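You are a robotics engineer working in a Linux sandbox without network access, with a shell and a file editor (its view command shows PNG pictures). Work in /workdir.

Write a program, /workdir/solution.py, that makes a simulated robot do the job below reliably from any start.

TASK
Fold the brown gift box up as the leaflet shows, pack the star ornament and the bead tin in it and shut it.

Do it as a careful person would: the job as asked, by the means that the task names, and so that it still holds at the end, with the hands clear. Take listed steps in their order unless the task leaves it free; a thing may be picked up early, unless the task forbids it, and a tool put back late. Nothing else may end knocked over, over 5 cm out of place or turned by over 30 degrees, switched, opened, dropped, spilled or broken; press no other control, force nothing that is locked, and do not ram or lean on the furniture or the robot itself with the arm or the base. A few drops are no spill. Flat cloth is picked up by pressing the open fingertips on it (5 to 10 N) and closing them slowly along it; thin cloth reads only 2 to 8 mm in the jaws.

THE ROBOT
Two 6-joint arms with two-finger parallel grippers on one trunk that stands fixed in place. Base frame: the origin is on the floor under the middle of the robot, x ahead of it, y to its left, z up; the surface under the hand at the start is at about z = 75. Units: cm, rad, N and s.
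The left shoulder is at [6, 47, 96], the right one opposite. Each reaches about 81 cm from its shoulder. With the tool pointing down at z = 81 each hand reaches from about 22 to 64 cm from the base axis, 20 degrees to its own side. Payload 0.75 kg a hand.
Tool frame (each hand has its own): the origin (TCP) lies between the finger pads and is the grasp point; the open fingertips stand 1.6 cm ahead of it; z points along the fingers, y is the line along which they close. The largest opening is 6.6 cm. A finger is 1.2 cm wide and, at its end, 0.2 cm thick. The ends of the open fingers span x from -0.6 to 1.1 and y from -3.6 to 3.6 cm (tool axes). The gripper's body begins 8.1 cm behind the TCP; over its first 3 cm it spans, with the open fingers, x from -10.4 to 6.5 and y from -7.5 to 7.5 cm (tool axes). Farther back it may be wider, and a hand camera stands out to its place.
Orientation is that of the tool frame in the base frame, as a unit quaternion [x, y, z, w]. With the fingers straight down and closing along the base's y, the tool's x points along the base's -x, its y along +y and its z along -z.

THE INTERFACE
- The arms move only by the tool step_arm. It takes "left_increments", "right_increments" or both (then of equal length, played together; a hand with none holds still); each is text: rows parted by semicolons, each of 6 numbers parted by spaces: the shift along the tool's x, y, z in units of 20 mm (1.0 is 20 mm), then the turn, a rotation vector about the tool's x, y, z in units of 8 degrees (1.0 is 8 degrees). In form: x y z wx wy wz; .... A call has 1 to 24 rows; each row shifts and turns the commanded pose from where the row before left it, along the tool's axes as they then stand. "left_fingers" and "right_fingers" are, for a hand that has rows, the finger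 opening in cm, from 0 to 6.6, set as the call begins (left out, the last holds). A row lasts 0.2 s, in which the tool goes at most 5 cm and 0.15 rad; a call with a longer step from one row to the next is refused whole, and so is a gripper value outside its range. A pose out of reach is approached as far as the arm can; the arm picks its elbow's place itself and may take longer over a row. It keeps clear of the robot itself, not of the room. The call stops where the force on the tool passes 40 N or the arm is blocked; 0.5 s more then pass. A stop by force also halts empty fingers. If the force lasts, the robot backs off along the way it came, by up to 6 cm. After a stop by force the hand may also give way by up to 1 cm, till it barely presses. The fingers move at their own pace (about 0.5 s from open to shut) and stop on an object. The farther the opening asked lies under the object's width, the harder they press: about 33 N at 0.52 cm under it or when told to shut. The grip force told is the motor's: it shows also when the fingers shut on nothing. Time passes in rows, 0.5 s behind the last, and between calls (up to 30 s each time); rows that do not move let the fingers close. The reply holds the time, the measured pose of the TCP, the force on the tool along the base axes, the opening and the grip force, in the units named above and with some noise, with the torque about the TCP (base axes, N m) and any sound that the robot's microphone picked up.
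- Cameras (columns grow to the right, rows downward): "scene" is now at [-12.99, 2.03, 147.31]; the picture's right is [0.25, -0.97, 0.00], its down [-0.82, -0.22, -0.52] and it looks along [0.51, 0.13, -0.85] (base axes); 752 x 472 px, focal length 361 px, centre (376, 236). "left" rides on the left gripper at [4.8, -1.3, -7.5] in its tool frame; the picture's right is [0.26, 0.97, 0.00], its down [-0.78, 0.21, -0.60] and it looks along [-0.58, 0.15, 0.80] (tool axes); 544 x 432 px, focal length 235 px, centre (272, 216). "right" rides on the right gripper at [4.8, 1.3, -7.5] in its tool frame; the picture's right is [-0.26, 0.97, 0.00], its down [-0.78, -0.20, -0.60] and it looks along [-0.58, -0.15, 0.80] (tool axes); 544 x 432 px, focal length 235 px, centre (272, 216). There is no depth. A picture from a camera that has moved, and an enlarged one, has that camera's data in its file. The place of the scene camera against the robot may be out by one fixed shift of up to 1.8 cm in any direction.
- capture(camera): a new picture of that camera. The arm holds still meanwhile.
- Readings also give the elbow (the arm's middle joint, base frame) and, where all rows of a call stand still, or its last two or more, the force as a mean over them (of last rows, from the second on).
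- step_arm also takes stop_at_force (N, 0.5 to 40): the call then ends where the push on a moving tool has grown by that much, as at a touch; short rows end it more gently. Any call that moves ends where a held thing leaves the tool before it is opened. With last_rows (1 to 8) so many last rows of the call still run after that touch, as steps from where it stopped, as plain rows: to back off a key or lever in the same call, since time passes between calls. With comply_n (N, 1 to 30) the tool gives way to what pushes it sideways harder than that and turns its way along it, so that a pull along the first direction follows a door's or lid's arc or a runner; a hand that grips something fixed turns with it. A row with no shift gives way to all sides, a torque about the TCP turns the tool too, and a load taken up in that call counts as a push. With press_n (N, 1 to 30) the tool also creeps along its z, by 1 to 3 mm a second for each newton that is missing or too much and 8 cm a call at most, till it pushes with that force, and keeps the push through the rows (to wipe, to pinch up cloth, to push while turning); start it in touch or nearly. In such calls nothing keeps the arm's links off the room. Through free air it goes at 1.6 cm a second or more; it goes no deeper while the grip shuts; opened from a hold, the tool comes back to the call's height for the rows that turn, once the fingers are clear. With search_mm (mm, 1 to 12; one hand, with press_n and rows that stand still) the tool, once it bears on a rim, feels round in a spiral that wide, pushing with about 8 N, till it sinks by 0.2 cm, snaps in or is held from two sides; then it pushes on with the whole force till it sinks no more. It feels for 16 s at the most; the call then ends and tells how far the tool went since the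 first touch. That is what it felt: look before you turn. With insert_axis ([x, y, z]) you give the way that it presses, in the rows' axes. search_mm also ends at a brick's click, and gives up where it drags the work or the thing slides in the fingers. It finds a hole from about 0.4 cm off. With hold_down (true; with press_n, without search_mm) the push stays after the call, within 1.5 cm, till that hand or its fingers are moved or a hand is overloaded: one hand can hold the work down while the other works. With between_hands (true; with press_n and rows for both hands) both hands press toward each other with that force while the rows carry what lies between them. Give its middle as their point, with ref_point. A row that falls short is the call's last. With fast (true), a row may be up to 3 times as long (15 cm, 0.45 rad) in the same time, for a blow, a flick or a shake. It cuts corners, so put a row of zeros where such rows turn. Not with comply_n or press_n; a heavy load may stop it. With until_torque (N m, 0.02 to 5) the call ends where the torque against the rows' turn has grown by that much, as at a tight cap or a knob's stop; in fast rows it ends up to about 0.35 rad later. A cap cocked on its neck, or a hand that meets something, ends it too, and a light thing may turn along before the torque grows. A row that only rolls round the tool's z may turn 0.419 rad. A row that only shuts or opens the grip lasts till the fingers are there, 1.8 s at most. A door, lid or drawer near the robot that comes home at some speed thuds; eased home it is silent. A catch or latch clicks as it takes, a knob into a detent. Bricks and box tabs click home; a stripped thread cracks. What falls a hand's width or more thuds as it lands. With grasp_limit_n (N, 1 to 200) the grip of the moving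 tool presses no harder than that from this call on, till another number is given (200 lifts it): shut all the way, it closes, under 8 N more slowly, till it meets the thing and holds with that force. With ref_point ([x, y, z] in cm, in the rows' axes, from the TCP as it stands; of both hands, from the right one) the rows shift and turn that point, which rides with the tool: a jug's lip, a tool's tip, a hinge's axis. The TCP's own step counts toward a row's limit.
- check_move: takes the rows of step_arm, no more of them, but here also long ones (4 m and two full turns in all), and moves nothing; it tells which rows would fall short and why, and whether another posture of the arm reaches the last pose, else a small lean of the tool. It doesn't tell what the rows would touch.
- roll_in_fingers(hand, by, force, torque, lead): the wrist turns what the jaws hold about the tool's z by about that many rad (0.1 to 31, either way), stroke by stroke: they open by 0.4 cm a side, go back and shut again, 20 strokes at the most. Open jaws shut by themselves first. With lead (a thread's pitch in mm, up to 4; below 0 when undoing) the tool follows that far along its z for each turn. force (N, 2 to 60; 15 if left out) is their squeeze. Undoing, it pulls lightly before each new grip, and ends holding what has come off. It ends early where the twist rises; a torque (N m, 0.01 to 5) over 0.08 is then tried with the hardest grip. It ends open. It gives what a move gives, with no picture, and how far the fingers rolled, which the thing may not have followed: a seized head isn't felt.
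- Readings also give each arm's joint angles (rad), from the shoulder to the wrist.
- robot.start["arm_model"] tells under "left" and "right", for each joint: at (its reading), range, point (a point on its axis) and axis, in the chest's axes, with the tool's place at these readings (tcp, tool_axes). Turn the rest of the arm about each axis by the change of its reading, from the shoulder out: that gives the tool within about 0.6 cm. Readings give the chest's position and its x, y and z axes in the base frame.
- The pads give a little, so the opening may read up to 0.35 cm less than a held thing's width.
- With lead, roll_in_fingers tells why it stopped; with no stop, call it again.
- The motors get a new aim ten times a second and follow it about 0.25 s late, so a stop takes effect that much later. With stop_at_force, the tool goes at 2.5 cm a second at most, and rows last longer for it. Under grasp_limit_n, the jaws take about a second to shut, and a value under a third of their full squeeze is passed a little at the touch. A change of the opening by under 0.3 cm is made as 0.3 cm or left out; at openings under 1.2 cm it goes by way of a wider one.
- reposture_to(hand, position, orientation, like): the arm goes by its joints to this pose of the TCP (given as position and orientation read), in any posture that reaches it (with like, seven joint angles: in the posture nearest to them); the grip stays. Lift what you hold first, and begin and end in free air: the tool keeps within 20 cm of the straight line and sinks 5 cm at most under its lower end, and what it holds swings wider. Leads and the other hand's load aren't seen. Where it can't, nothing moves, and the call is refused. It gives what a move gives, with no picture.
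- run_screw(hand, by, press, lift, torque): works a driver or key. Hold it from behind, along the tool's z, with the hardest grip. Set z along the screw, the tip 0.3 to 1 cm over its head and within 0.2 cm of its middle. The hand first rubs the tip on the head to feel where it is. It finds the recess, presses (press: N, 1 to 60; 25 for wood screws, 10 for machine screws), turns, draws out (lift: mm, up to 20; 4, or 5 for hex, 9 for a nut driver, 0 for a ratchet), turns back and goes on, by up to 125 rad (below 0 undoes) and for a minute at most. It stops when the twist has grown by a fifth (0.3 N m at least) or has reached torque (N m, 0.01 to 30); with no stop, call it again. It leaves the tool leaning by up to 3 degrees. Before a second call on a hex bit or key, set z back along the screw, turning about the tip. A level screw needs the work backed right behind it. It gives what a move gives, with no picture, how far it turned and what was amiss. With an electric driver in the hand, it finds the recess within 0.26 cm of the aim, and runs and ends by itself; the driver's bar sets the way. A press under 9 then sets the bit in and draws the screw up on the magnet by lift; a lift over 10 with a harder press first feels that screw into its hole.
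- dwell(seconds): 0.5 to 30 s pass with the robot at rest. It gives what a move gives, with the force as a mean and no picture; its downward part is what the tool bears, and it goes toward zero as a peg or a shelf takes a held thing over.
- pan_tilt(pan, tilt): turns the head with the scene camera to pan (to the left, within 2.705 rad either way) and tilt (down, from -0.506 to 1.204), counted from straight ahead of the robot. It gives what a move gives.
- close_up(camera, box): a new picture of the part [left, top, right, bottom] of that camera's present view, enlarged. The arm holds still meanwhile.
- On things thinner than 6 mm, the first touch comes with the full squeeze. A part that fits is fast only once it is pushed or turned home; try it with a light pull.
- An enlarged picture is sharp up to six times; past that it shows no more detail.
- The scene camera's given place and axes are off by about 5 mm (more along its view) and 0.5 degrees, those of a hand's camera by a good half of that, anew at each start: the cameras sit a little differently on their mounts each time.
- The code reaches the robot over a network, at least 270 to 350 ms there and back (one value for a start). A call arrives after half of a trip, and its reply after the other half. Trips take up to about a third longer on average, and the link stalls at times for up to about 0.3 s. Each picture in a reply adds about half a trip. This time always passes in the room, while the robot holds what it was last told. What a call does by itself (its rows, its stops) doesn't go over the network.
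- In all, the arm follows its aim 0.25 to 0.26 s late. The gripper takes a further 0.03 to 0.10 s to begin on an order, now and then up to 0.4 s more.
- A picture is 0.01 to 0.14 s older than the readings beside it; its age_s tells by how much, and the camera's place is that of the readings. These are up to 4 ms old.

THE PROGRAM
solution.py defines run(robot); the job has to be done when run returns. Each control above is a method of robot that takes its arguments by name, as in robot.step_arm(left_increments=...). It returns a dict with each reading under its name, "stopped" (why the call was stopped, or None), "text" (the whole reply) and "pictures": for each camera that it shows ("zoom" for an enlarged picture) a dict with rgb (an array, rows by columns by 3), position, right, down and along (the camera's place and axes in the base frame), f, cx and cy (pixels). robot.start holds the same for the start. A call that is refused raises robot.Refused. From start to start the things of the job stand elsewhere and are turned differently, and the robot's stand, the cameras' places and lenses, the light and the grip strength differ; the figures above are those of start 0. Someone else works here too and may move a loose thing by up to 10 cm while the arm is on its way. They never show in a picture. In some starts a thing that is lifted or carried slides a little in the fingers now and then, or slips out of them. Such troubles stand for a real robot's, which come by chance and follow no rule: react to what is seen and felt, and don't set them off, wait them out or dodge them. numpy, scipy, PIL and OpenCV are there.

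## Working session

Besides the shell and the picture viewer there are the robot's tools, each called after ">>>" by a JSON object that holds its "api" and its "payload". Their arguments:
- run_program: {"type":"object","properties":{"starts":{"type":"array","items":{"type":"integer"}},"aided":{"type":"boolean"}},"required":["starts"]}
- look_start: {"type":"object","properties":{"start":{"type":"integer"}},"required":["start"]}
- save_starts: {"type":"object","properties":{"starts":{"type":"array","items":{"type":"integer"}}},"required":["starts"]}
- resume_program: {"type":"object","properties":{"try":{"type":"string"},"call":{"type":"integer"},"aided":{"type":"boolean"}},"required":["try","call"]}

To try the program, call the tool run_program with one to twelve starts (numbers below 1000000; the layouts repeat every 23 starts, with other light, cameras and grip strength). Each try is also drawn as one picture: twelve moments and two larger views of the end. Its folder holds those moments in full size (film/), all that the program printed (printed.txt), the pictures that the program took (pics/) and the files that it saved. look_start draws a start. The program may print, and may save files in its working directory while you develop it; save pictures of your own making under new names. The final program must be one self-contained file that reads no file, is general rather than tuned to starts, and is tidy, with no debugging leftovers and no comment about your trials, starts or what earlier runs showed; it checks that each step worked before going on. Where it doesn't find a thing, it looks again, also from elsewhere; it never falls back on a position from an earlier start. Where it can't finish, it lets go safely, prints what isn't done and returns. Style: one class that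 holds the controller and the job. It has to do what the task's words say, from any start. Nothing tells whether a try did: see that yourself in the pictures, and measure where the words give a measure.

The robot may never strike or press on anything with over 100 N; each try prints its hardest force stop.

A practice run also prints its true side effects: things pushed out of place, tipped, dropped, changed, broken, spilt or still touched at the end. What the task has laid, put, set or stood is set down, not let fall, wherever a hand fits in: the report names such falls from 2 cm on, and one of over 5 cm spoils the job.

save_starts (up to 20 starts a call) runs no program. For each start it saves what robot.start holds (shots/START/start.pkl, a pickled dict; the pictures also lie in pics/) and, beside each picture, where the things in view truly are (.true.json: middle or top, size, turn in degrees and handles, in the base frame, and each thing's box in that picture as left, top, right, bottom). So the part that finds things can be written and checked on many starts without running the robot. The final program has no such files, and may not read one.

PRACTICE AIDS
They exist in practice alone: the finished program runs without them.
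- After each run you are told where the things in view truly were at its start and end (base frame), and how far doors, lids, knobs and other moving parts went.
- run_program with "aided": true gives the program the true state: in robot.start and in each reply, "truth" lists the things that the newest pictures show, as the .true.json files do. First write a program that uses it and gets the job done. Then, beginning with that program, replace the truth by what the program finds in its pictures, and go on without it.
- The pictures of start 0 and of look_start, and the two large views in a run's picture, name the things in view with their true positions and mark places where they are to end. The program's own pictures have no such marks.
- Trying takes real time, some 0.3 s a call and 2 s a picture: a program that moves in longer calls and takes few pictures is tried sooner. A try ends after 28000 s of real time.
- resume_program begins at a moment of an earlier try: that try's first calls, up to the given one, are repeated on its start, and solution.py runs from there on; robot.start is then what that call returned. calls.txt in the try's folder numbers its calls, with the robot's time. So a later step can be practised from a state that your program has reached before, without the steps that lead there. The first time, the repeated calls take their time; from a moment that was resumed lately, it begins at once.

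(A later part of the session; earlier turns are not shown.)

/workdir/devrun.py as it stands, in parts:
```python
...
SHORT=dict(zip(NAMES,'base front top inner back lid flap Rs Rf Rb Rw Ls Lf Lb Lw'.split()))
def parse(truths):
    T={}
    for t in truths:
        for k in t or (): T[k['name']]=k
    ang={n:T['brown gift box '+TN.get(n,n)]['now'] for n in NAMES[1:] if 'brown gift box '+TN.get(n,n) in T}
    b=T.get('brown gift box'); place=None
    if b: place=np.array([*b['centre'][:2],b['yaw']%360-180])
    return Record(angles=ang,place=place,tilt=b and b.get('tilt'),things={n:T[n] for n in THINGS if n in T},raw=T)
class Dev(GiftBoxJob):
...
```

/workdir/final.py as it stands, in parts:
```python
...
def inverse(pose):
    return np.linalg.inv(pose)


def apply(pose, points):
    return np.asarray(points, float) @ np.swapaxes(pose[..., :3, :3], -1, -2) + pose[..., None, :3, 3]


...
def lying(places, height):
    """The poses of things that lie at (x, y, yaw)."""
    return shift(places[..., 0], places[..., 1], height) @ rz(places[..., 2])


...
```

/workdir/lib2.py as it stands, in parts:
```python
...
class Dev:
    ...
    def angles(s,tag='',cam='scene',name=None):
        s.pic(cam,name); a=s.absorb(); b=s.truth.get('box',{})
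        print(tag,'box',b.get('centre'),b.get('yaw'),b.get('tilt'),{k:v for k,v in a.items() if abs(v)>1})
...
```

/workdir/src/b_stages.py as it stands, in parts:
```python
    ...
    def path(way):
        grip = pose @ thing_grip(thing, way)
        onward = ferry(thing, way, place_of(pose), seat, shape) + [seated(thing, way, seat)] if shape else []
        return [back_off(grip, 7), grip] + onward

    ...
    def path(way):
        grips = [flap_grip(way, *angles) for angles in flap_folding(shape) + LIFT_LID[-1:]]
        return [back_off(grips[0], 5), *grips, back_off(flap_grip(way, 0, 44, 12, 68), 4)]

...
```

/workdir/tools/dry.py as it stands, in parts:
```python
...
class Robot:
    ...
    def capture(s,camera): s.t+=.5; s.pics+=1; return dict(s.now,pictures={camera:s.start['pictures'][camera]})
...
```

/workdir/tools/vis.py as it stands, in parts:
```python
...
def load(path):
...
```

```bash
cd /workdir; cat devrun.py; cat exp.py
```

```text
"""Development wrapper: logs, checkpoints, and (aided) repairs the estimate from the truth."""
import sys,os,pickle,time,copy,traceback; sys.path.insert(0,'/workdir')
from final import *
np.set_printoptions(precision=1,suppress=True,linewidth=220)
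TN={'front':'front wall','top':'wall top','inner':'inner wall','back':'back wall','flap':'lid flap','right wing':'right lid wing','left wing':'left lid wing'}
SHORT=dict(zip(NAMES,'base front top inner back lid flap Rs Rf Rb Rw Ls Lf Lb Lw'.split()))
def parse(truths):
    T={}
    for t in truths:
        for k in t or (): T[k['name']]=k
    ang={n:T['brown gift box '+TN.get(n,n)]['now'] for n in NAMES[1:] if 'brown gift box '+TN.get(n,n) in T}
    b=T.get('brown gift box'); place=None
    if b: place=np.array([*b['centre'][:2],b['yaw']%360-180])
    return Record(angles=ang,place=place,tilt=b and b.get('tilt'),things={n:T[n] for n in THINGS if n in T},raw=T)
class Dev(GiftBoxJob):
    REPAIR=True; STOP=None; DETAIL=(); LOUD=False
    def __init__(s,robot):
        super().__init__(robot); s.calls=0; s.nfit=0; s.t0=time.time(); s.known={}; s.step=''; s.last_truth=robot.start.get('truth')
    def say(s,*a,quiet=False):
        for f in [open('log.txt','a')]+[sys.stdout]*(not quiet and s.LOUD): print('[%d %.0fs]'%(s.calls,s.reply['time_s']),*a,flush=True,file=f)
    def hands(s): return ' '.join('%s op %.2f/%.0f r%.1f tip %s miss %s F %s'%(h[0],s.opening(h),s.reply[h+'_grasp_force'],np.degrees(np.arcsin(s.tip(h,True)[2,1])),np.array2string(s.tip(h,True)[:3,3],precision=2),(s.tip(h,True)-s.tip(h))[:3,3],np.round(s.box()[:3,:3].T@s.reply[h+'_ft_force']).astype(int)) for h in s.engaged)
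    def attempt(s,aim,action,*a):
        def f():
            try: action(*a)
            except RuntimeError as e: s.say('TROUBLE',aim,e,'@',[l.name for l in traceback.extract_tb(e.__traceback__)][2:],quiet=True); raise
        return super().attempt(aim,f)
    def call(s,control,**a):
        s.calls+=1; r=super().call(control,**a)
        if r.get('pictures'): s.last_pic=next(iter(r['pictures'].values())); s.last_truth=r.get('truth')
        extra=[l for l in r['text'].split('\n') if l and not l.startswith(('time_s','left_','right_','chest','head pan','left joints','right joints','stops so far'))]
        if extra and control in('step_arm','dwell'): s.say('TEXT',' | '.join(extra)[:110])
        return r
    def snap(s,camera,around=None):
        v=super().snap(camera,around); v.raw=s.last_pic; v.truth=s.last_truth; return v
    def allowed(s,*a):
        s.calls+=1; ok=super().allowed(*a)
        if not ok: s.say('route refused')
        return ok
    def pause(s,seconds):
        super().pause(seconds); s.peek('held')
    def peek(s,tag,force=False):
        if not(force or any(d in s.step for d in s.DETAIL)): return
        h=s.engaged[-1] if s.engaged else 'left'; v=s.snap(h); T=parse([v.truth]); s.npeek=getattr(s,'npeek',0)+1
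        cv2.imwrite('p%03d.png'%s.npeek,v.raw['rgb'][...,::-1])
        s.say('peek',s.npeek,tag,T.place,T.tilt,' '.join('%s=%.0f'%(SHORT[n],a) for n,a in T.angles.items() if abs(a-s.known.get(n,0))>1.5),'|',s.hands(),quiet=True)
        s.known.update({n:a for n,a in T.angles.items() if abs(a-s.known.get(n,0))>1.5})
    def send(s,*a,**o):
        super().send(*a,**o)
        if s.engaged and not s.free:
            if any(d+'!' in s.DETAIL for d in s.step.split()): s.peek('go',True)
            else: s.say('  move',s.hands(),quiet=True)
    free=False
    def play(s,rows,jaws,free=False,**o):
        s.free=free
        try: super().play(rows,jaws,free,**o)
        finally: s.free=False
    def settle(s,*a,**k):
        d,s.DETAIL=s.DETAIL,()
        try: super().settle(*a,**k)
        finally: s.DETAIL=d
    def refit(s,views,searching=False):
        released=searching
        s.nfit+=1; T=parse([v.truth for v in sorted(views,key=lambda v:v.camera)])
        rec=dict(state=s.state.copy(),spread=s.spread.copy(),unsure=dict(s.unsure),mat=s.mat,clutter=s.clutter,mount={h:s.arms[h].mount for h in HANDS},engaged=list(s.engaged),
                 views=[dict(camera=v.camera,joints=getattr(v,'joints',None),truth=v.truth,pic={k:(cv2.imencode('.png',x)[1] if k=='rgb' else x) for k,x in v.raw.items()}) for v in views],step=s.step,known=dict(s.known),released=released)
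        t=time.time(); super().refit(views,released); t=time.time()-t; note=''
        if T.place is not None or T.angles:
            s.known.update(T.angles); err={n:s.angle(n)-x for n,x in T.angles.items()}; perr=s.state[PLACE]-T.place if T.place is not None else np.zeros(3)
            bad={n:e for n,e in err.items() if abs(e)>2.5 and n!='top' and not(n=='inner' and abs(e+err.get('top',0))<3)}
            note='true %s perr %s %s | '%(T.place,perr,'TILT%s'%T.tilt if T.tilt else '')+' '.join('%s=%.0f(%+.0f)'%(SHORT[n],T.angles[n],err[n]) for n in T.angles if n in rec['unsure'] or n in bad)
            if s.REPAIR and released and (max(map(abs,bad.values()),default=0)>5 or np.abs(perr/(.7,.7,2)).max()>1):
                note+=' REPAIRED'; s.state,s.spread=rec['state'].copy(),rec['spread'].copy()
                if T.place is not None: s.state[PLACE]=T.place
                s.state[ANGLES]=[s.known.get(n,s.angle(n)) for n in NAMES[1:]]
                s.spread[:17]=0; s.spread[:,:17]=0; s.doubt(slice(0,17),[.05]*3+[.3]*14)
                s.spread=inverse(s.fit(views,np.ones(len(NAMES),bool),(.8,.5,.35,.25,.18,.14)))
        else: note='est %s '%s.state[PLACE]+' '.join('%s=%.0f'%(SHORT[n],s.angle(n)) for n in NAMES if n in rec['unsure'])
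        rec['after']=s.state.copy(); pickle.dump(rec,open('fit%03d.pkl'%s.nfit,'wb'))
        s.say('fit',s.nfit,''.join(v.camera[0] for v in views),'%.0fs'%t,note)
    FORCE=0
    def shows_lying(s,camera,reach):
        old=s.agreement; got=[]
        def spy(view,shape,panels,par=.3):
            a,b=old(view,shape,panels,0),old(view,shape,panels,1); got.append('%.2f of %.0f'%(a/max(1,a-b),a-b)); return old(view,shape,panels,par)
        s.agreement=spy
        try: r=super().shows_lying(camera,reach)
        finally: del s.agreement
        if s.step=='shut' and camera!='scene' and r and not s.FORCE: s.shows_lying('scene',.25)
        b=parse([s.last_truth]); s.say('lying',s.step,camera,r,*got,b.place,b.tilt)
        if s.step=='shut' and s.FORCE: s.FORCE-=1; return False
        return r
    def begin(s,key,extra=0.,**k):
        ways=super().begin(key,extra,**k); s.step=' '.join(key)
        s.say('BEGIN',s.step,s.state[PLACE],'cost %.1f'%s.choose(key,extra)[1],[' '.join('%s'%v if k=='hand' else '%g'%v for k,v in vars(w).items() if k!='index') for w in ways]); return ways
    def bear_on(s,way,*a):
        s.say('bear',' '.join('%s'%v for k,v in vars(way).items() if k!='index')); super().bear_on(way,*a)
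    def pick_up(s,name,way):
        s.say('pick',' '.join('%s'%v for k,v in vars(way).items() if k!='index')); return super().pick_up(name,way)
    def haul(s,hand,*a):
        p=s.state[PLACE].copy(); super().haul(hand,*a); s.say('haul',hand,p,'->',s.state[PLACE])
    def find_thing(s,name,view,*a):
        f=super().find_thing(name,view,*a); T=parse([view.truth]).things.get(name); s.nthing=getattr(s,'nthing',0)+1
        cv2.imwrite('t%02d.png'%s.nthing,view.raw['rgb'][...,::-1])
        s.say('thing',s.nthing,name,view.camera,f and (f.place,f.height,round(float(f.score),2)),T and (T['centre'],T['yaw'],T['tilt'])); return f
    def checkpoint(s):
        st={k:v for k,v in s.__dict__.items() if k not in('robot','stages','reply','last_pic','head','places')}
        st['head']=Record(camera='scene',pose=s.head.pose,focus=s.head.focus,centre=s.head.centre,size=s.head.size)
        st['reply']={k:v for k,v in s.reply.items() if k!='pictures'}; st['goal']=s.goal_index
        pickle.dump(st,open('ck%d.pkl'%s.calls,'wb'))
    def insist(s,goal,lack,step,tries):
        s.goal_index=[g[0] for g in s.goals()].index(goal)
        if s.goal_index<getattr(s,'first_goal',0): return True
        if s.STOP and s.STOP in goal: return False
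        def logged():
            s.checkpoint(); s.say('GOAL',goal,'lack %.0f'%lack(),'real %.0f'%(time.time()-s.t0)); step()
        return super().insist(goal,lack,logged,min(tries,getattr(s,'TRIES',99)))
    def look_round(s):
        if not getattr(s,'resume',None): return super().look_round()
        st=pickle.load(open(s.resume,'rb')); s.first_goal=st.pop('goal'); st.pop('t0'); [st.pop(k,None) for k in list(st) if k.isupper() or k in('resume','first_goal')]; s.__dict__.update(st); s.unsure={}
        for a in s.arms.values(): a.__dict__.setdefault('holding',False)
        s.plan()
def launch(robot,**o):
    d=Dev(robot); d.__dict__.update(o)
    try: d.run()
    except Exception: traceback.print_exc(file=sys.stdout)
    d.LOUD=True; d.say('END real %.0f'%(time.time()-d.t0))
import sys; sys.path.insert(0,'/workdir')
from devrun import *
def revive(robot,ck,fit=None):
    s=Dev(robot); s.REPAIR=False; s.LOUD=True; st=pickle.load(open(ck,'rb')); st.pop('goal'); st.pop('t0'); st.pop('reply')
    [st.pop(k,None) for k in list(st) if k.isupper()]; s.__dict__.update(st); s.reply={**robot.start}
    if fit:
        r=pickle.load(open(fit,'rb')); s.state,s.spread=r['after'],r['spread']
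    for h in HANDS:
        s.forget_command(h); s.arms[h].command=s.compensate(h,s.arms[h].aim,np.zeros(3))
    return s
def ratio(s,v,panels=EVERY_PANEL):
    f=s.edges(v,s.shape(),panels,.12); n=(f.size*f.open).sum(); return '%.2f of %.0f'%((f.size*f.open*f.strength).sum()/max(1,n),n)
def look(s,h,tag):
    v=s.snap(h); T=parse([v.truth]); s.npeek=getattr(s,'npeek',0)+1; cv2.imwrite('p%03d.png'%s.npeek,v.raw['rgb'][...,::-1])
    b=T.raw.get('brown gift box'); s.say('look',s.npeek,tag,b and (b['centre'],b['tilt']),' '.join('%s=%.0f'%(SHORT[n],a) for n,a in T.angles.items() if abs(a)>2),'|',s.hands()); return v
```

```bash
cd /workdir; ls runs/098_start249/pics | grep -E "^(3[6-9]|4[0-3])" | grep png; ls runs/098_start249/film; cat tools/mont.py
```

```text
362_zoom.png
365_right.png
366_zoom.png
378_left.png
396_right.png
407_left.png
408_right.png
411_zoom.png
413_left.png
414_zoom.png
424_left.png
425_zoom.png
00_0s.png
01_34s.png
02_94s.png
03_142s.png
04_210s.png
05_292s.png
06_448s.png
07_621s.png
08_772s.png
09_905s.png
10_1068s.png
11_1197s.png
import sys
from PIL import Image
# usage: mont.py out ncols [rot] files...
out=sys.argv[1]; n=int(sys.argv[2]); fs=sys.argv[3:]
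rot=0
if fs[0]=='rot': rot=180; fs=fs[1:]
a=[Image.open(f).convert('RGB').rotate(rot) for f in fs]
w=max(i.width for i in a); h=max(i.height for i in a)
im=Image.new('RGB',(w*n,h*((len(a)+n-1)//n)))
for k,i in enumerate(a): im.paste(i,((k%n)*w,(k//n)*h))
im.save(out)
```

```bash
cd /workdir; ls runs/098_start249/pics | grep png | tail -n 40 | tr '\n' ' '; echo; awk '$4=="capture"||$4=="close_up"{printf "%s:%s ",$1,$4}' runs/098_start249/calls.txt | tr ' ' '\n' | tail -n 40 | tr '\n' ' '
```

```text
350_left.png 357_left.png 358_right.png 362_zoom.png 365_right.png 366_zoom.png 378_left.png 396_right.png 407_left.png 408_right.png 411_zoom.png 413_left.png 414_zoom.png 424_left.png 425_zoom.png 446_left.png 447_right.png 450_zoom.png 452_left.png 453_zoom.png 474_left.png 475_right.png 478_zoom.png 481_left.png 482_zoom.png 502_left.png 503_right.png 507_zoom.png 508_scene.png 510_left.png 511_zoom.png 519_left.png 522_zoom.png 524_left.png 525_zoom.png 536_left.png 537_zoom.png 558_left.png 559_right.png 562_zoom.png 
310:capture 317:capture 318:capture 321:close_up 324:capture 325:close_up 337:capture 354:capture 364:capture 365:capture 368:close_up 370:capture 371:close_up 380:capture 381:close_up 401:capture 402:capture 405:close_up 407:capture 408:close_up 428:capture 429:capture 432:close_up 434:capture 435:close_up 455:capture 456:capture 459:close_up 460:capture 462:capture 463:close_up 471:capture 474:close_up 476:capture 477:close_up 488:capture 489:close_up 509:capture 510:capture 513:close_up 
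```

View /workdir/runs/098_start249/film/09_905s.png

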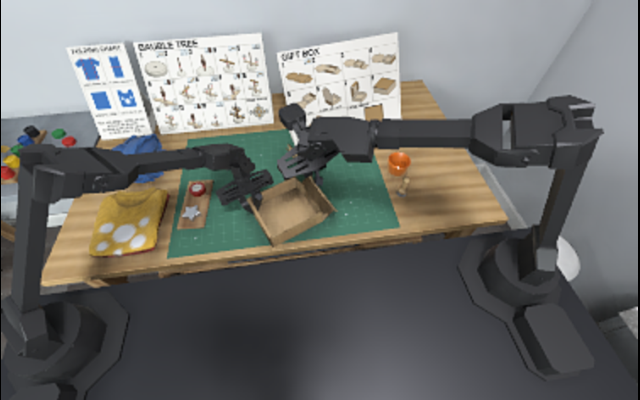

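```bash
cd /workdir; grep -n "PANELS" -A3 src/a_geometry.py | head -90; sed -n '/^def panel_table/,/^NAMES/p' src/a_geometry.py | head -60
```

```text
243:PANELS = box_panels()
244:NAMES = list(PANELS)
245-# OUTLINES holds the corners of all panels; CARRIES[i, j] tells whether crease j moves panel i.
246:OUTLINES = np.array([np.pad(p.outline, ((0, 12 - len(p.outline)), (0, 0)), 'edge') for p in PANELS.values()])
247:CARRIES = np.array([[name in panel.chain for name in NAMES] for panel in PANELS.values()])
248-EVERY_PANEL = np.ones(len(NAMES), bool)
249-
250-
--
258:    for link in PANELS[name].chain[1:]:
259:        frame = frame @ PANELS[link].hinge @ rx(shape.get(link, 0.))
260-    return frame
261-
262-
--
266:        frames[name] = frames[PANELS[name].parent] @ PANELS[name].hinge @ rx(shape.get(name, 0.))
267-    return np.array(list(frames.values()))
268-
269-
--
272:            for (name, panel), frame in zip(PANELS.items(), panel_frames(shape)) if name not in but]
273-
274-
275-def outline_pieces(length=1.5):
--
278:    for index, (name, panel) in enumerate(PANELS.items()):
279:        hinges = [inverse(child.hinge) for child in PANELS.values() if child.parent == name]
280-        hinges += [np.eye(4)] if panel.parent else []
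281-        for start, end in zip(panel.outline, np.roll(panel.outline, -1, 0)):
282-            size = np.linalg.norm(end - start)
```

```bash
cd /workdir; cat > tools/backstat.py <<'EOF'
import sys,glob,pickle,re,os; sys.path.insert(0,'/workdir')
from devrun import *
for d in sorted(glob.glob('runs/0[7-9]*_start*')):
    fs=sorted(glob.glob(d+'/fit*.pkl'))
    prev=None; seen=False
    for f in fs:
        try: r=pickle.load(open(f,'rb'))
        except Exception as e: break
        if r['step']=='back':
            T=parse([v['truth'] for v in r['views']])
            if not T.angles: break
            k={**r['known'],**T.angles}
            if 'back' in r['unsure'] and prev:
                print(d[5:],' '.join('%s=%.1f'%(SHORT[n],prev.get(n,-99)) for n in ('right back ear','left back ear','right side','left side','front','back','lid')),'->',' '.join('%s=%.1f'%(SHORT[n],k.get(n,-99)) for n in ('back','lid','flap','right back ear','left back ear')))
                prev=None
            else: prev=k
EOF
python tools/backstat.py 2>&1 | tail -n 120
```

```text
070_start5 Rb=86.7 Lb=84.8 Rs=91.3 Ls=90.8 front=89.5 back=0.0 lid=-0.0 -> back=40.1 lid=9.8 flap=1.4 Rb=87.7 Lb=86.7
070_start8 Rb=85.0 Lb=84.6 Rs=90.5 Ls=89.7 front=89.5 back=-0.0 lid=0.0 -> back=43.4 lid=24.3 flap=-0.5 Rb=86.8 Lb=86.6
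072_start2 Rb=84.2 Lb=86.3 Rs=89.2 Ls=89.1 front=89.4 back=-0.0 lid=0.0 -> back=39.6 lid=9.1 flap=1.4 Rb=86.9 Lb=86.5
072_start4 Rb=86.2 Lb=86.6 Rs=91.4 Ls=90.3 front=89.5 back=0.0 lid=-0.0 -> back=40.1 lid=10.4 flap=1.4 Rb=87.6 Lb=86.6
077_start47 Rb=87.0 Lb=88.0 Rs=90.3 Ls=89.3 front=89.5 back=0.0 lid=-0.0 -> back=40.8 lid=18.9 flap=0.7 Rb=87.4 Lb=88.0
077_start49 Rb=86.9 Lb=86.3 Rs=90.4 Ls=89.1 front=89.5 back=-0.1 lid=0.0 -> back=41.8 lid=22.6 flap=1.5 Rb=87.1 Lb=86.5
077_start55 Rb=86.2 Lb=86.1 Rs=90.7 Ls=90.7 front=89.5 back=-0.0 lid=0.0 -> back=39.9 lid=16.1 flap=0.6 Rb=87.0 Lb=86.5
077_start57 Rb=84.4 Lb=86.3 Rs=89.7 Ls=91.2 front=89.5 back=-0.0 lid=0.0 -> back=43.1 lid=24.9 flap=0.2 Rb=86.4 Lb=87.7
077_start59 Rb=85.7 Lb=85.5 Rs=91.2 Ls=89.6 front=89.5 back=-0.0 lid=0.0 -> back=40.1 lid=16.2 flap=1.1 Rb=87.2 Lb=86.4
077_start64 Rb=86.0 Lb=85.8 Rs=91.4 Ls=89.7 front=89.5 back=-0.0 lid=0.0 -> back=42.5 lid=23.6 flap=-0.5 Rb=87.6 Lb=86.1
079_start69 Rb=86.1 Lb=86.3 Rs=91.2 Ls=89.6 front=89.5 back=-0.0 lid=0.0 -> back=39.1 lid=14.0 flap=1.4 Rb=87.3 Lb=86.4
079_start70 Rb=86.8 Lb=86.4 Rs=90.1 Ls=91.3 front=89.5 back=-0.0 lid=-0.0 -> back=40.6 lid=19.3 flap=1.5 Rb=86.8 Lb=87.6
079_start72 Rb=87.4 Lb=85.8 Rs=91.2 Ls=90.4 front=89.5 back=0.0 lid=-0.0 -> back=42.1 lid=21.7 flap=1.4 Rb=87.7 Lb=86.8
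079_start75 Rb=86.8 Lb=86.6 Rs=91.3 Ls=91.3 front=89.5 back=-0.0 lid=0.0 -> back=-0.0 lid=24.8 flap=0.3 Rb=87.7 Lb=87.6
079_start76 Rb=86.3 Lb=84.8 Rs=91.2 Ls=90.9 front=89.5 back=0.0 lid=-0.2 -> back=0.0 lid=13.5 flap=1.4 Rb=86.3 Lb=86.6
079_start79 Rb=87.6 Lb=86.8 Rs=90.2 Ls=90.2 front=89.4 back=-0.1 lid=0.0 -> back=43.3 lid=25.6 flap=-0.1 Rb=88.0 Lb=86.8
079_start82 Rb=84.7 Lb=85.0 Rs=89.7 Ls=91.1 front=89.5 back=-0.0 lid=0.0 -> back=40.7 lid=18.4 flap=1.4 Rb=86.7 Lb=87.0
079_start83 Rb=86.1 Lb=86.6 Rs=90.5 Ls=89.7 front=89.5 back=0.0 lid=-0.0 -> back=42.6 lid=24.3 flap=-0.3 Rb=87.0 Lb=86.7
079_start84 Rb=87.3 Lb=88.2 Rs=90.5 Ls=90.2 front=89.5 back=-0.0 lid=0.0 -> back=43.1 lid=25.1 flap=-0.3 Rb=87.6 Lb=88.2
079_start85 Rb=86.9 Lb=86.9 Rs=90.0 Ls=90.4 front=89.5 back=-0.0 lid=0.0 -> back=-0.0 lid=15.4 flap=1.4 Rb=86.9 Lb=86.9
082_start100 Rb=84.9 Lb=85.5 Rs=88.6 Ls=88.8 front=89.5 back=0.0 lid=-0.0 -> back=43.0 lid=24.5 flap=-0.4 Rb=86.3 Lb=86.4
082_start103 Rb=86.5 Lb=88.5 Rs=89.7 Ls=90.1 front=89.4 back=0.0 lid=-0.0 -> back=43.0 lid=29.3 flap=0.6 Rb=86.6 Lb=88.4
082_start104 Rb=85.3 Lb=86.0 Rs=90.0 Ls=89.5 front=89.5 back=0.0 lid=-0.0 -> back=39.0 lid=14.7 flap=1.4 Rb=86.7 Lb=86.1
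082_start109 Rb=86.7 Lb=86.8 Rs=91.3 Ls=89.2 front=89.4 back=-0.0 lid=-0.0 -> back=40.9 lid=20.3 flap=1.0 Rb=87.6 Lb=86.9
082_start111 Rb=87.1 Lb=84.8 Rs=88.6 Ls=90.6 front=89.5 back=-0.0 lid=0.0 -> back=-0.0 lid=25.5 flap=0.5 Rb=87.1 Lb=86.7
082_start112 Rb=86.3 Lb=86.0 Rs=89.4 Ls=89.3 front=89.4 back=0.0 lid=-0.0 -> back=41.1 lid=18.9 flap=0.8 Rb=86.4 Lb=86.1
082_start113 Rb=86.2 Lb=86.2 Rs=91.3 Ls=89.6 front=89.5 back=-0.0 lid=0.0 -> back=40.3 lid=17.8 flap=1.5 Rb=87.5 Lb=86.2
082_start94 Rb=86.5 Lb=86.4 Rs=91.5 Ls=89.7 front=89.5 back=0.0 lid=-0.0 -> back=41.2 lid=20.8 flap=0.7 Rb=87.7 Lb=86.4
082_start95 Rb=86.7 Lb=87.0 Rs=91.0 Ls=89.7 front=89.5 back=-0.2 lid=0.1 -> back=42.4 lid=27.2 flap=0.6 Rb=87.5 Lb=87.1
082_start96 Rb=86.4 Lb=86.0 Rs=91.2 Ls=91.1 front=89.5 back=0.0 lid=-0.0 -> back=40.0 lid=16.9 flap=1.4 Rb=87.4 Lb=86.7
082_start97 Rb=86.1 Lb=86.4 Rs=88.5 Ls=89.2 front=89.6 back=0.1 lid=-0.2 -> back=0.1 lid=23.9 flap=1.2 Rb=86.3 Lb=86.7
083_start100 Rb=86.2 Lb=86.5 Rs=91.4 Ls=91.4 front=89.5 back=-0.1 lid=0.0 -> back=-0.1 lid=16.9 flap=1.4 Rb=87.5 Lb=87.3
083_start101 Rb=86.5 Lb=86.9 Rs=91.3 Ls=89.5 front=89.4 back=-0.1 lid=0.0 -> back=40.6 lid=16.0 flap=1.4 Rb=87.6 Lb=87.0
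083_start109 Rb=85.8 Lb=85.1 Rs=91.3 Ls=89.7 front=89.5 back=-0.1 lid=-0.0 -> back=41.4 lid=19.6 flap=0.2 Rb=87.5 Lb=86.6
083_start110 Rb=87.9 Lb=87.5 Rs=91.4 Ls=91.1 front=89.5 back=-0.1 lid=0.1 -> back=40.6 lid=16.8 flap=0.4 Rb=88.0 Lb=87.6
083_start114 Rb=86.9 Lb=85.6 Rs=90.1 Ls=90.1 front=89.5 back=-0.1 lid=0.1 -> back=42.1 lid=20.7 flap=-0.3 Rb=87.0 Lb=86.1
083_start115 Rb=86.1 Lb=86.4 Rs=89.7 Ls=91.3 front=89.5 back=-0.1 lid=-0.0 -> back=39.4 lid=13.8 flap=1.4 Rb=86.1 Lb=87.3
083_start116 Rb=86.6 Lb=86.6 Rs=90.1 Ls=90.4 front=89.4 back=-0.0 lid=-0.0 -> back=41.0 lid=19.7 flap=1.0 Rb=86.6 Lb=86.7
083_start129 Rb=87.6 Lb=85.1 Rs=91.5 Ls=89.9 front=89.5 back=-0.0 lid=0.0 -> back=38.1 lid=12.5 flap=1.4 Rb=87.9 Lb=87.0
083_start130 Rb=82.9 Lb=88.6 Rs=89.7 Ls=90.5 front=89.4 back=0.0 lid=-0.0 -> back=41.7 lid=20.4 flap=0.8 Rb=86.0 Lb=88.6
083_start131 Rb=86.5 Lb=86.3 Rs=90.5 Ls=89.5 front=89.4 back=-0.0 lid=0.0 -> back=-0.0 lid=8.7 flap=1.4 Rb=86.8 Lb=86.5
083_start97 Rb=85.8 Lb=85.7 Rs=89.7 Ls=89.7 front=89.5 back=-0.2 lid=0.2 -> back=-0.2 lid=19.6 flap=0.6 Rb=85.8 Lb=85.9
095_start231 Rb=87.4 Lb=88.1 Rs=90.7 Ls=89.8 front=89.5 back=-0.0 lid=0.0 -> back=40.2 lid=16.0 flap=1.4 Rb=87.7 Lb=88.2
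095_start232 Rb=82.8 Lb=87.5 Rs=89.8 Ls=90.5 front=89.4 back=-0.0 lid=0.0 -> back=42.3 lid=24.2 flap=0.7 Rb=86.6 Lb=87.5
095_start234 Rb=86.1 Lb=86.0 Rs=90.1 Ls=90.9 front=89.5 back=-0.0 lid=-0.0 -> back=39.0 lid=11.9 flap=1.4 Rb=86.2 Lb=86.3
095_start235 Rb=87.0 Lb=85.7 Rs=90.0 Ls=91.4 front=89.5 back=-0.1 lid=0.1 -> back=-0.1 lid=17.1 flap=1.5 Rb=87.0 Lb=87.4
095_start236 Rb=85.9 Lb=84.9 Rs=90.8 Ls=91.0 front=89.5 back=-0.2 lid=0.1 -> back=-0.2 lid=15.8 flap=1.3 Rb=87.0 Lb=86.7
095_start241 Rb=86.9 Lb=86.8 Rs=91.4 Ls=89.4 front=89.4 back=-0.0 lid=0.0 -> back=41.2 lid=21.4 flap=1.5 Rb=87.9 Lb=86.9
095_start242 Rb=86.6 Lb=85.0 Rs=91.3 Ls=90.5 front=89.5 back=-0.1 lid=0.1 -> back=-0.1 lid=27.0 flap=0.1 Rb=87.8 Lb=86.8
095_start243 Rb=84.8 Lb=85.9 Rs=89.8 Ls=89.5 front=89.4 back=-0.1 lid=0.1 -> back=40.6 lid=19.5 flap=1.4 Rb=87.3 Lb=86.0
095_start244 Rb=86.3 Lb=86.9 Rs=89.8 Ls=91.0 front=89.4 back=-0.0 lid=0.0 -> back=41.9 lid=21.8 flap=-0.4 Rb=86.4 Lb=87.4
095_start245 Rb=86.5 Lb=87.4 Rs=90.4 Ls=89.8 front=89.5 back=0.0 lid=0.1 -> back=43.2 lid=31.9 flap=0.1 Rb=87.0 Lb=88.0
095_start246 Rb=86.6 Lb=86.0 Rs=90.8 Ls=89.4 front=89.4 back=-0.0 lid=0.0 -> back=40.3 lid=19.1 flap=1.0 Rb=87.1 Lb=86.3
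095_start247 Rb=85.1 Lb=86.5 Rs=89.7 Ls=91.4 front=89.5 back=-0.3 lid=0.0 -> back=41.4 lid=21.7 flap=0.9 Rb=86.4 Lb=87.5
099_start248 Rb=86.2 Lb=86.3 Rs=90.9 Ls=89.6 front=89.5 back=-0.2 lid=-0.0 -> back=42.2 lid=21.4 flap=-0.4 Rb=87.3 Lb=86.5
099_start249 Rb=86.3 Lb=86.9 Rs=91.0 Ls=90.3 front=89.4 back=0.0 lid=-0.0 -> back=43.5 lid=33.0 flap=-0.4 Rb=87.5 Lb=87.1
099_start258 Rb=84.2 Lb=86.1 Rs=90.2 Ls=90.3 front=89.5 back=0.0 lid=-0.0 -> back=40.1 lid=9.9 flap=1.4 Rb=84.2 Lb=86.6
```

```bash
cd /workdir; ls runs/099_start249/ck*; sed -n '/^def box_panels/,/^PANELS/p' src/a_geometry.py; cat > solution.py <<'EOF'
import sys; sys.path.insert(0,'/workdir')
from exp import *
def run(robot):
    s=Dev(robot); s.LOUD=True
    for c in ('left','right','scene'):
        r=robot.capture(camera=c); T=parse([r['truth']]); b=T.raw.get('brown gift box')
        cv2.imwrite('q_%s.png'%c,r['pictures'][c]['rgb'][...,::-1])
        print(c,b and (b['centre'],b['yaw'],b['tilt']),' '.join('%s=%.1f'%(SHORT[n],a) for n,a in T.angles.items()))
    print(r['text'])
EOF
```

```text
runs/099_start249/ck109.pkl
runs/099_start249/ck13.pkl
runs/099_start249/ck140.pkl
runs/099_start249/ck189.pkl
runs/099_start249/ck206.pkl
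runs/099_start249/ck223.pkl
runs/099_start249/ck245.pkl
runs/099_start249/ck270.pkl
runs/099_start249/ck299.pkl
runs/099_start249/ck32.pkl
runs/099_start249/ck321.pkl
runs/099_start249/ck368.pkl
runs/099_start249/ck426.pkl
runs/099_start249/ck53.pkl
runs/099_start249/ck69.pkl
runs/099_start249/ck88.pkl
def box_panels():
    """Each panel has its hinge on its own x axis and runs out along y; `end` is the way of x toward its free end."""
    panels = {}

    def add(name, parent, heading, distance, outline, end=0):
        outline = np.array(outline, float)
        outline = outline * (end, 1) if end else np.vstack([outline, outline[::-1] * (-1, 1)])
        panels[name] = Record(parent=parent, hinge=rz(heading) @ shift(y=distance), end=end,
                              outline=outline[::end or 1], length=outline[:, 1].max(),
                              chain=(panels[parent].chain if parent else ()) + (name,))

    add('base', None, 0, 0, [(7.65, -8.15), (7.65, 8.15)])
    add('front', 'base', 0, 8.15, [(7.65, 0), (7.8, .45), (7.8, 5.11)])
    add('top', 'front', 0, 5.11, [(7.35, 0), (7.35, .68)])
    add('inner', 'top', 0, .68, [(7.35, 0), (7.1, 4.88), (5.85, 4.88), (5.7, 5.18), (2.55, 5.18), (2.4, 4.88)])
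    add('back', 'base', 180, 8.15, [(7.65, 0), (7.65, 5.11)])
    add('lid', 'back', 0, 5.11, [(7.25, 0), (7.25, 15.24)])
    add('flap', 'lid', 0, 15.24, [(6.8, 0), (5.6, 4.17)])
    for side, sign in SIDES.items():
        add(f'{side} side', 'base', -90 * sign, 7.65, [(7.83, 0), (7.83, 5.12)])
        add(f'{side} front ear', f'{side} side', 90 * sign, 7.82,
            [(.28, 0), (4.9, 0), (4.9, 4.08), (3.85, 6.01), (.28, 6.01)], sign)
        add(f'{side} back ear', f'{side} side', -90 * sign, 7.82,
            [(.28, 0), (4.9, 0), (4.9, 3.78), (3.9, 5.7), (.28, 5.7)], -sign)
        add(f'{side} wing', 'lid', 90 * sign, 7.18,
            [(.54, 0), (14.54, 0), (12.84, 4.37), (5.15, 4.37), (3.24, 3.34), (1.69, 2.17), (.7, 1.02)], sign)
    return panels


PANELS = box_panels()
```

>>> {"api": "resume_program", "payload": {"try": "098_start249", "call": 393, "aided": true}}

```text
start 249: the program ran to its end; ended at 896 s after 3 calls; force stops 0; side effects: gift box front is still touched; gift box inner is still touched; gift box flap is still touched; picture: runs/100_start249/film.png
truly, at the start (base frame, cm): brown gift box middle [45.6, 3.5, 75.1], turned -168.0 degrees; star ornament middle [39.9, 29.6, 76.4], turned -85.0 degrees; brown gift box inside top [45.6, 3.3, 75.3], turned -168.0 degrees; bead tin middle [49.1, 28.9, 76.4], turned -95.0 degrees; ornament board middle [44.6, 29.2, 75.3], turned -95.0 degrees; folded yellow t-shirt middle [40.0, 46.5, 78.1], turned -89.0 degrees; brown gift box inner wall middle [42.0, 19.6, 75.1], turned to 0.0 degrees (shut 90.0, open 0.0); brown gift box right side middle [35.6, 1.3, 75.1], turned to -0.0 degrees (shut 90.0, open 0.0); brown gift box wall top middle [42.7, 16.8, 75.1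], turned to -0.0 degrees (shut 90.0, open 0.0); brown gift box right back ear middle [37.9, -9.1, 75.1], turned to 0.0 degrees (shut 90.0, open 0.0); folded red t-shirt middle [41.0, 47.0, 76.0], turned -91.0 degrees; brown gift box front wall middle [43.3, 14.0, 75.1], turned to -0.0 degrees (shut 90.0, open 0.0); brown gift box left front ear middle [53.2, 16.2, 75.1], turned to -0.0 degrees (shut 90.0, open 0.0); brown gift box right front ear middle [33.3, 11.8, 75.1], turned to -0.0 degrees (shut 90.0, open 0.0); brown gift box back wall middle [47.9, -7.0, 75.1], turned to -0.0 degrees (shut 90.0, open 0.0); brown gift box right lid wing middle [41.2, -19.2, 75.1], turned to 0.0 degrees (shut 90.0, open 0.0)
truly, at the end (base frame, cm): brown gift box middle [36.6, 2.4, 75.2], turned -156.0 degrees; star ornament middle [39.9, 29.6, 76.4], turned -85.0 degrees; brown gift box inside top [36.6, 2.3, 75.4], turned -156.0 degrees; bead tin middle [49.1, 28.9, 76.4], turned -95.0 degrees; brown gift box left front ear middle [37.8, 11.5, 77.8], turned to 90.0 degrees (shut 90.0, open 0.0); brown gift box lid flap middle [46.3, -19.1, 91.3], turned to -2.5 degrees (shut 90.0, open 0.0); brown gift box inner wall middle [33.6, 9.3, 77.8], turned to 92.8 degrees (shut 90.0, open 0.0); brown gift box front wall middle [33.3, 9.9, 77.8], turned to 90.4 degrees (shut 90.0, open 0.0); brown gift box wall top middle [33.5, 9.6, 80.4], turned to 87.7 degrees (shut 90.0, open 0.0); brown gift box left side middle [43.6, 5.6, 77.7], turned to 89.2 degrees (shut 90.0, open 0.0); brown gift box lid middle [43.7, -13.3, 84.0], turned to 14.7 degrees (shut 90.0, open 0.0); brown gift box right lid wing middle [35.4, -17.2, 84.4], turned to 0.9 degrees (shut 90.0, open 0.0); brown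 gift box right side middle [29.6, -0.6, 77.9], turned to 89.2 degrees (shut 90.0, open 0.0); brown gift box left back ear middle [44.3, -2.9, 77.8], turned to 85.5 degrees (shut 90.0, open 0.0); brown gift box left lid wing middle [52.1, -9.8, 84.1], turned to 0.5 degrees (shut 90.0, open 0.0); brown gift box right back ear middle [35.4, -6.8, 77.9], turned to 87.0 degrees (shut 90.0, open 0.0)
truly, parts that move: brown gift box inner wall turns from 90 (shut) to 0 (open) degrees: 0 at the start, 0 to 137 on the way, 92.8 at the end; brown gift box right side turns from 90 (shut) to 0 (open) degrees: -0 at the start, -0 to 132.4 on the way, 89.2 at the end; brown gift box wall top turns from 90 (shut) to 0 (open) degrees: -0 at the start, -0.1 to 90.3 on the way, 87.7 at the end; brown gift box right back ear turns from 90 (shut) to 0 (open) degrees: 0 at the start, -0.8 to 148.7 on the way, 87 at the end; brown gift box front wall turns from 90 (shut) to 0 (open) degrees: -0 at the start, -3.8 to 90.7 on the way, 90.4 at the end; brown gift box left front ear turns from 90 (shut) to 0 (open) degrees: -0 at the start, -0 to 147.5 on the way, 90 at the end; brown gift box right front ear turns from 90 (shut) to 0 (open) degrees: -0 at the start, -0.7 to 148.1 on the way, 90 at the end; brown gift box back wall turns from 90 (shut) to 0 (open) degrees: -0 at the start, -1.6 to 1.8 on the way, -0.1 at the end
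left ([36.6, 2.4, 75.2], -156.0, 1) front=90.4 top=87.7 inner=92.8 lid=14.7 flap=-2.5 Rs=89.2 Rf=90.0 Rw=0.9 Ls=89.2 Lf=90.0 Lb=85.5 Lw=0.5
right ([36.6, 2.4, 75.2], -156.0, 1) front=90.4 top=87.7 inner=92.8 lid=14.7 flap=-2.5 Rs=89.2 Rf=90.0 Rw=0.9 Ls=89.2 Lf=90.0 Lb=85.5 Lw=0.5
scene ([36.6, 2.4, 75.2], -156.0, 1) front=90.4 top=87.7 inner=92.8 lid=14.7 flap=-2.5 Rs=89.2 Rb=87.0 Rw=0.9 Ls=89.2 Lf=90.0 Lb=85.5 Lw=0.5
taken
```

```bash
cd /workdir; python tools/mont.py m.png 2 runs/100_start249/q_left.png runs/100_start249/q_right.png; ls runs/100_start249 runs/100_start249/film
```

```text
runs/100_start249:
calls.txt
film
film.png
pics
printed.txt
q_left.png
q_right.png
q_scene.png
solution.py

runs/100_start249/film:
00_0s.png
01_28s.png
02_94s.png
03_127s.png
04_160s.png
05_210s.png
06_302s.png
07_378s.png
08_472s.png
09_585s.png
10_813s.png
11_896s.png
```

View /workdir/m.png

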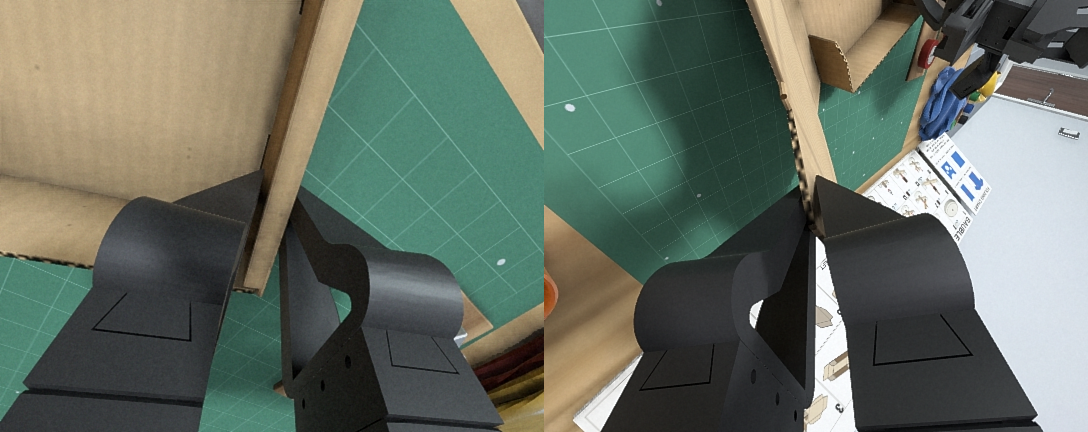

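```bash
cd /workdir; python -c "
from PIL import Image
a=Image.open('runs/100_start249/film.png'); print(a.size); w,h=a.size
a.crop((0,int(h*.55),w,h)).save('m.png')
b=Image.open('runs/098_start249/film.png'); b.crop((0,int(h*.55),w,h)).save('m2.png')"
```

```text
(1280, 1000)
```

View /workdir/m.png

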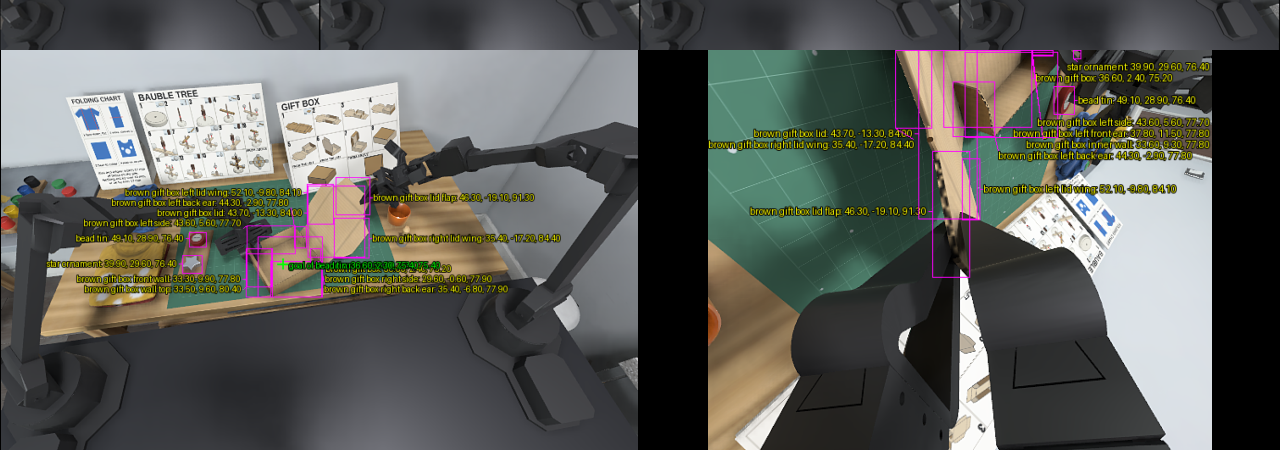

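```bash
cd /workdir; cat >> exp.py <<'EOF'
def back_by_lid(T):
    """Back angle from the true middle of the lid."""
    b=T.raw.get('brown gift box'); l=T.raw.get('brown gift box lid')
    if not(b and l): return None
    p=apply(inverse(lying(T.place,MAT_HEIGHT)),[l['centre']])[0]; y,z=-p[1]-8.15,p[2]-.15
    a=T.angles['lid']; return '%.0f (r %.1f vs %.1f)'%(np.degrees(np.arctan2(z,y)-np.arctan2(7.62*sin(a),5.11+7.62*cos(a))),np.hypot(y,z),np.hypot(7.62*sin(a),5.11+7.62*cos(a)))
EOF
cat > solution.py <<'EOF'
import sys; sys.path.insert(0,'/workdir')
from exp import *
def run(robot):
    for c in ('scene','left','right'):
        r=robot.capture(camera=c); T=parse([r['truth']]); b=T.raw.get('brown gift box')
        cv2.imwrite('q_%s.png'%c,r['pictures'][c]['rgb'][...,::-1])
        print(c,b and (b['centre'],b['yaw'],b['tilt']),' '.join('%s=%.1f'%(SHORT[n],a) for n,a in T.angles.items()),back_by_lid(T))
    print({k:robot.start[k] for k in robot.start if 'force' in k or 'opening' in k or 'position' in k})
EOF
```

```text
(no output)
```

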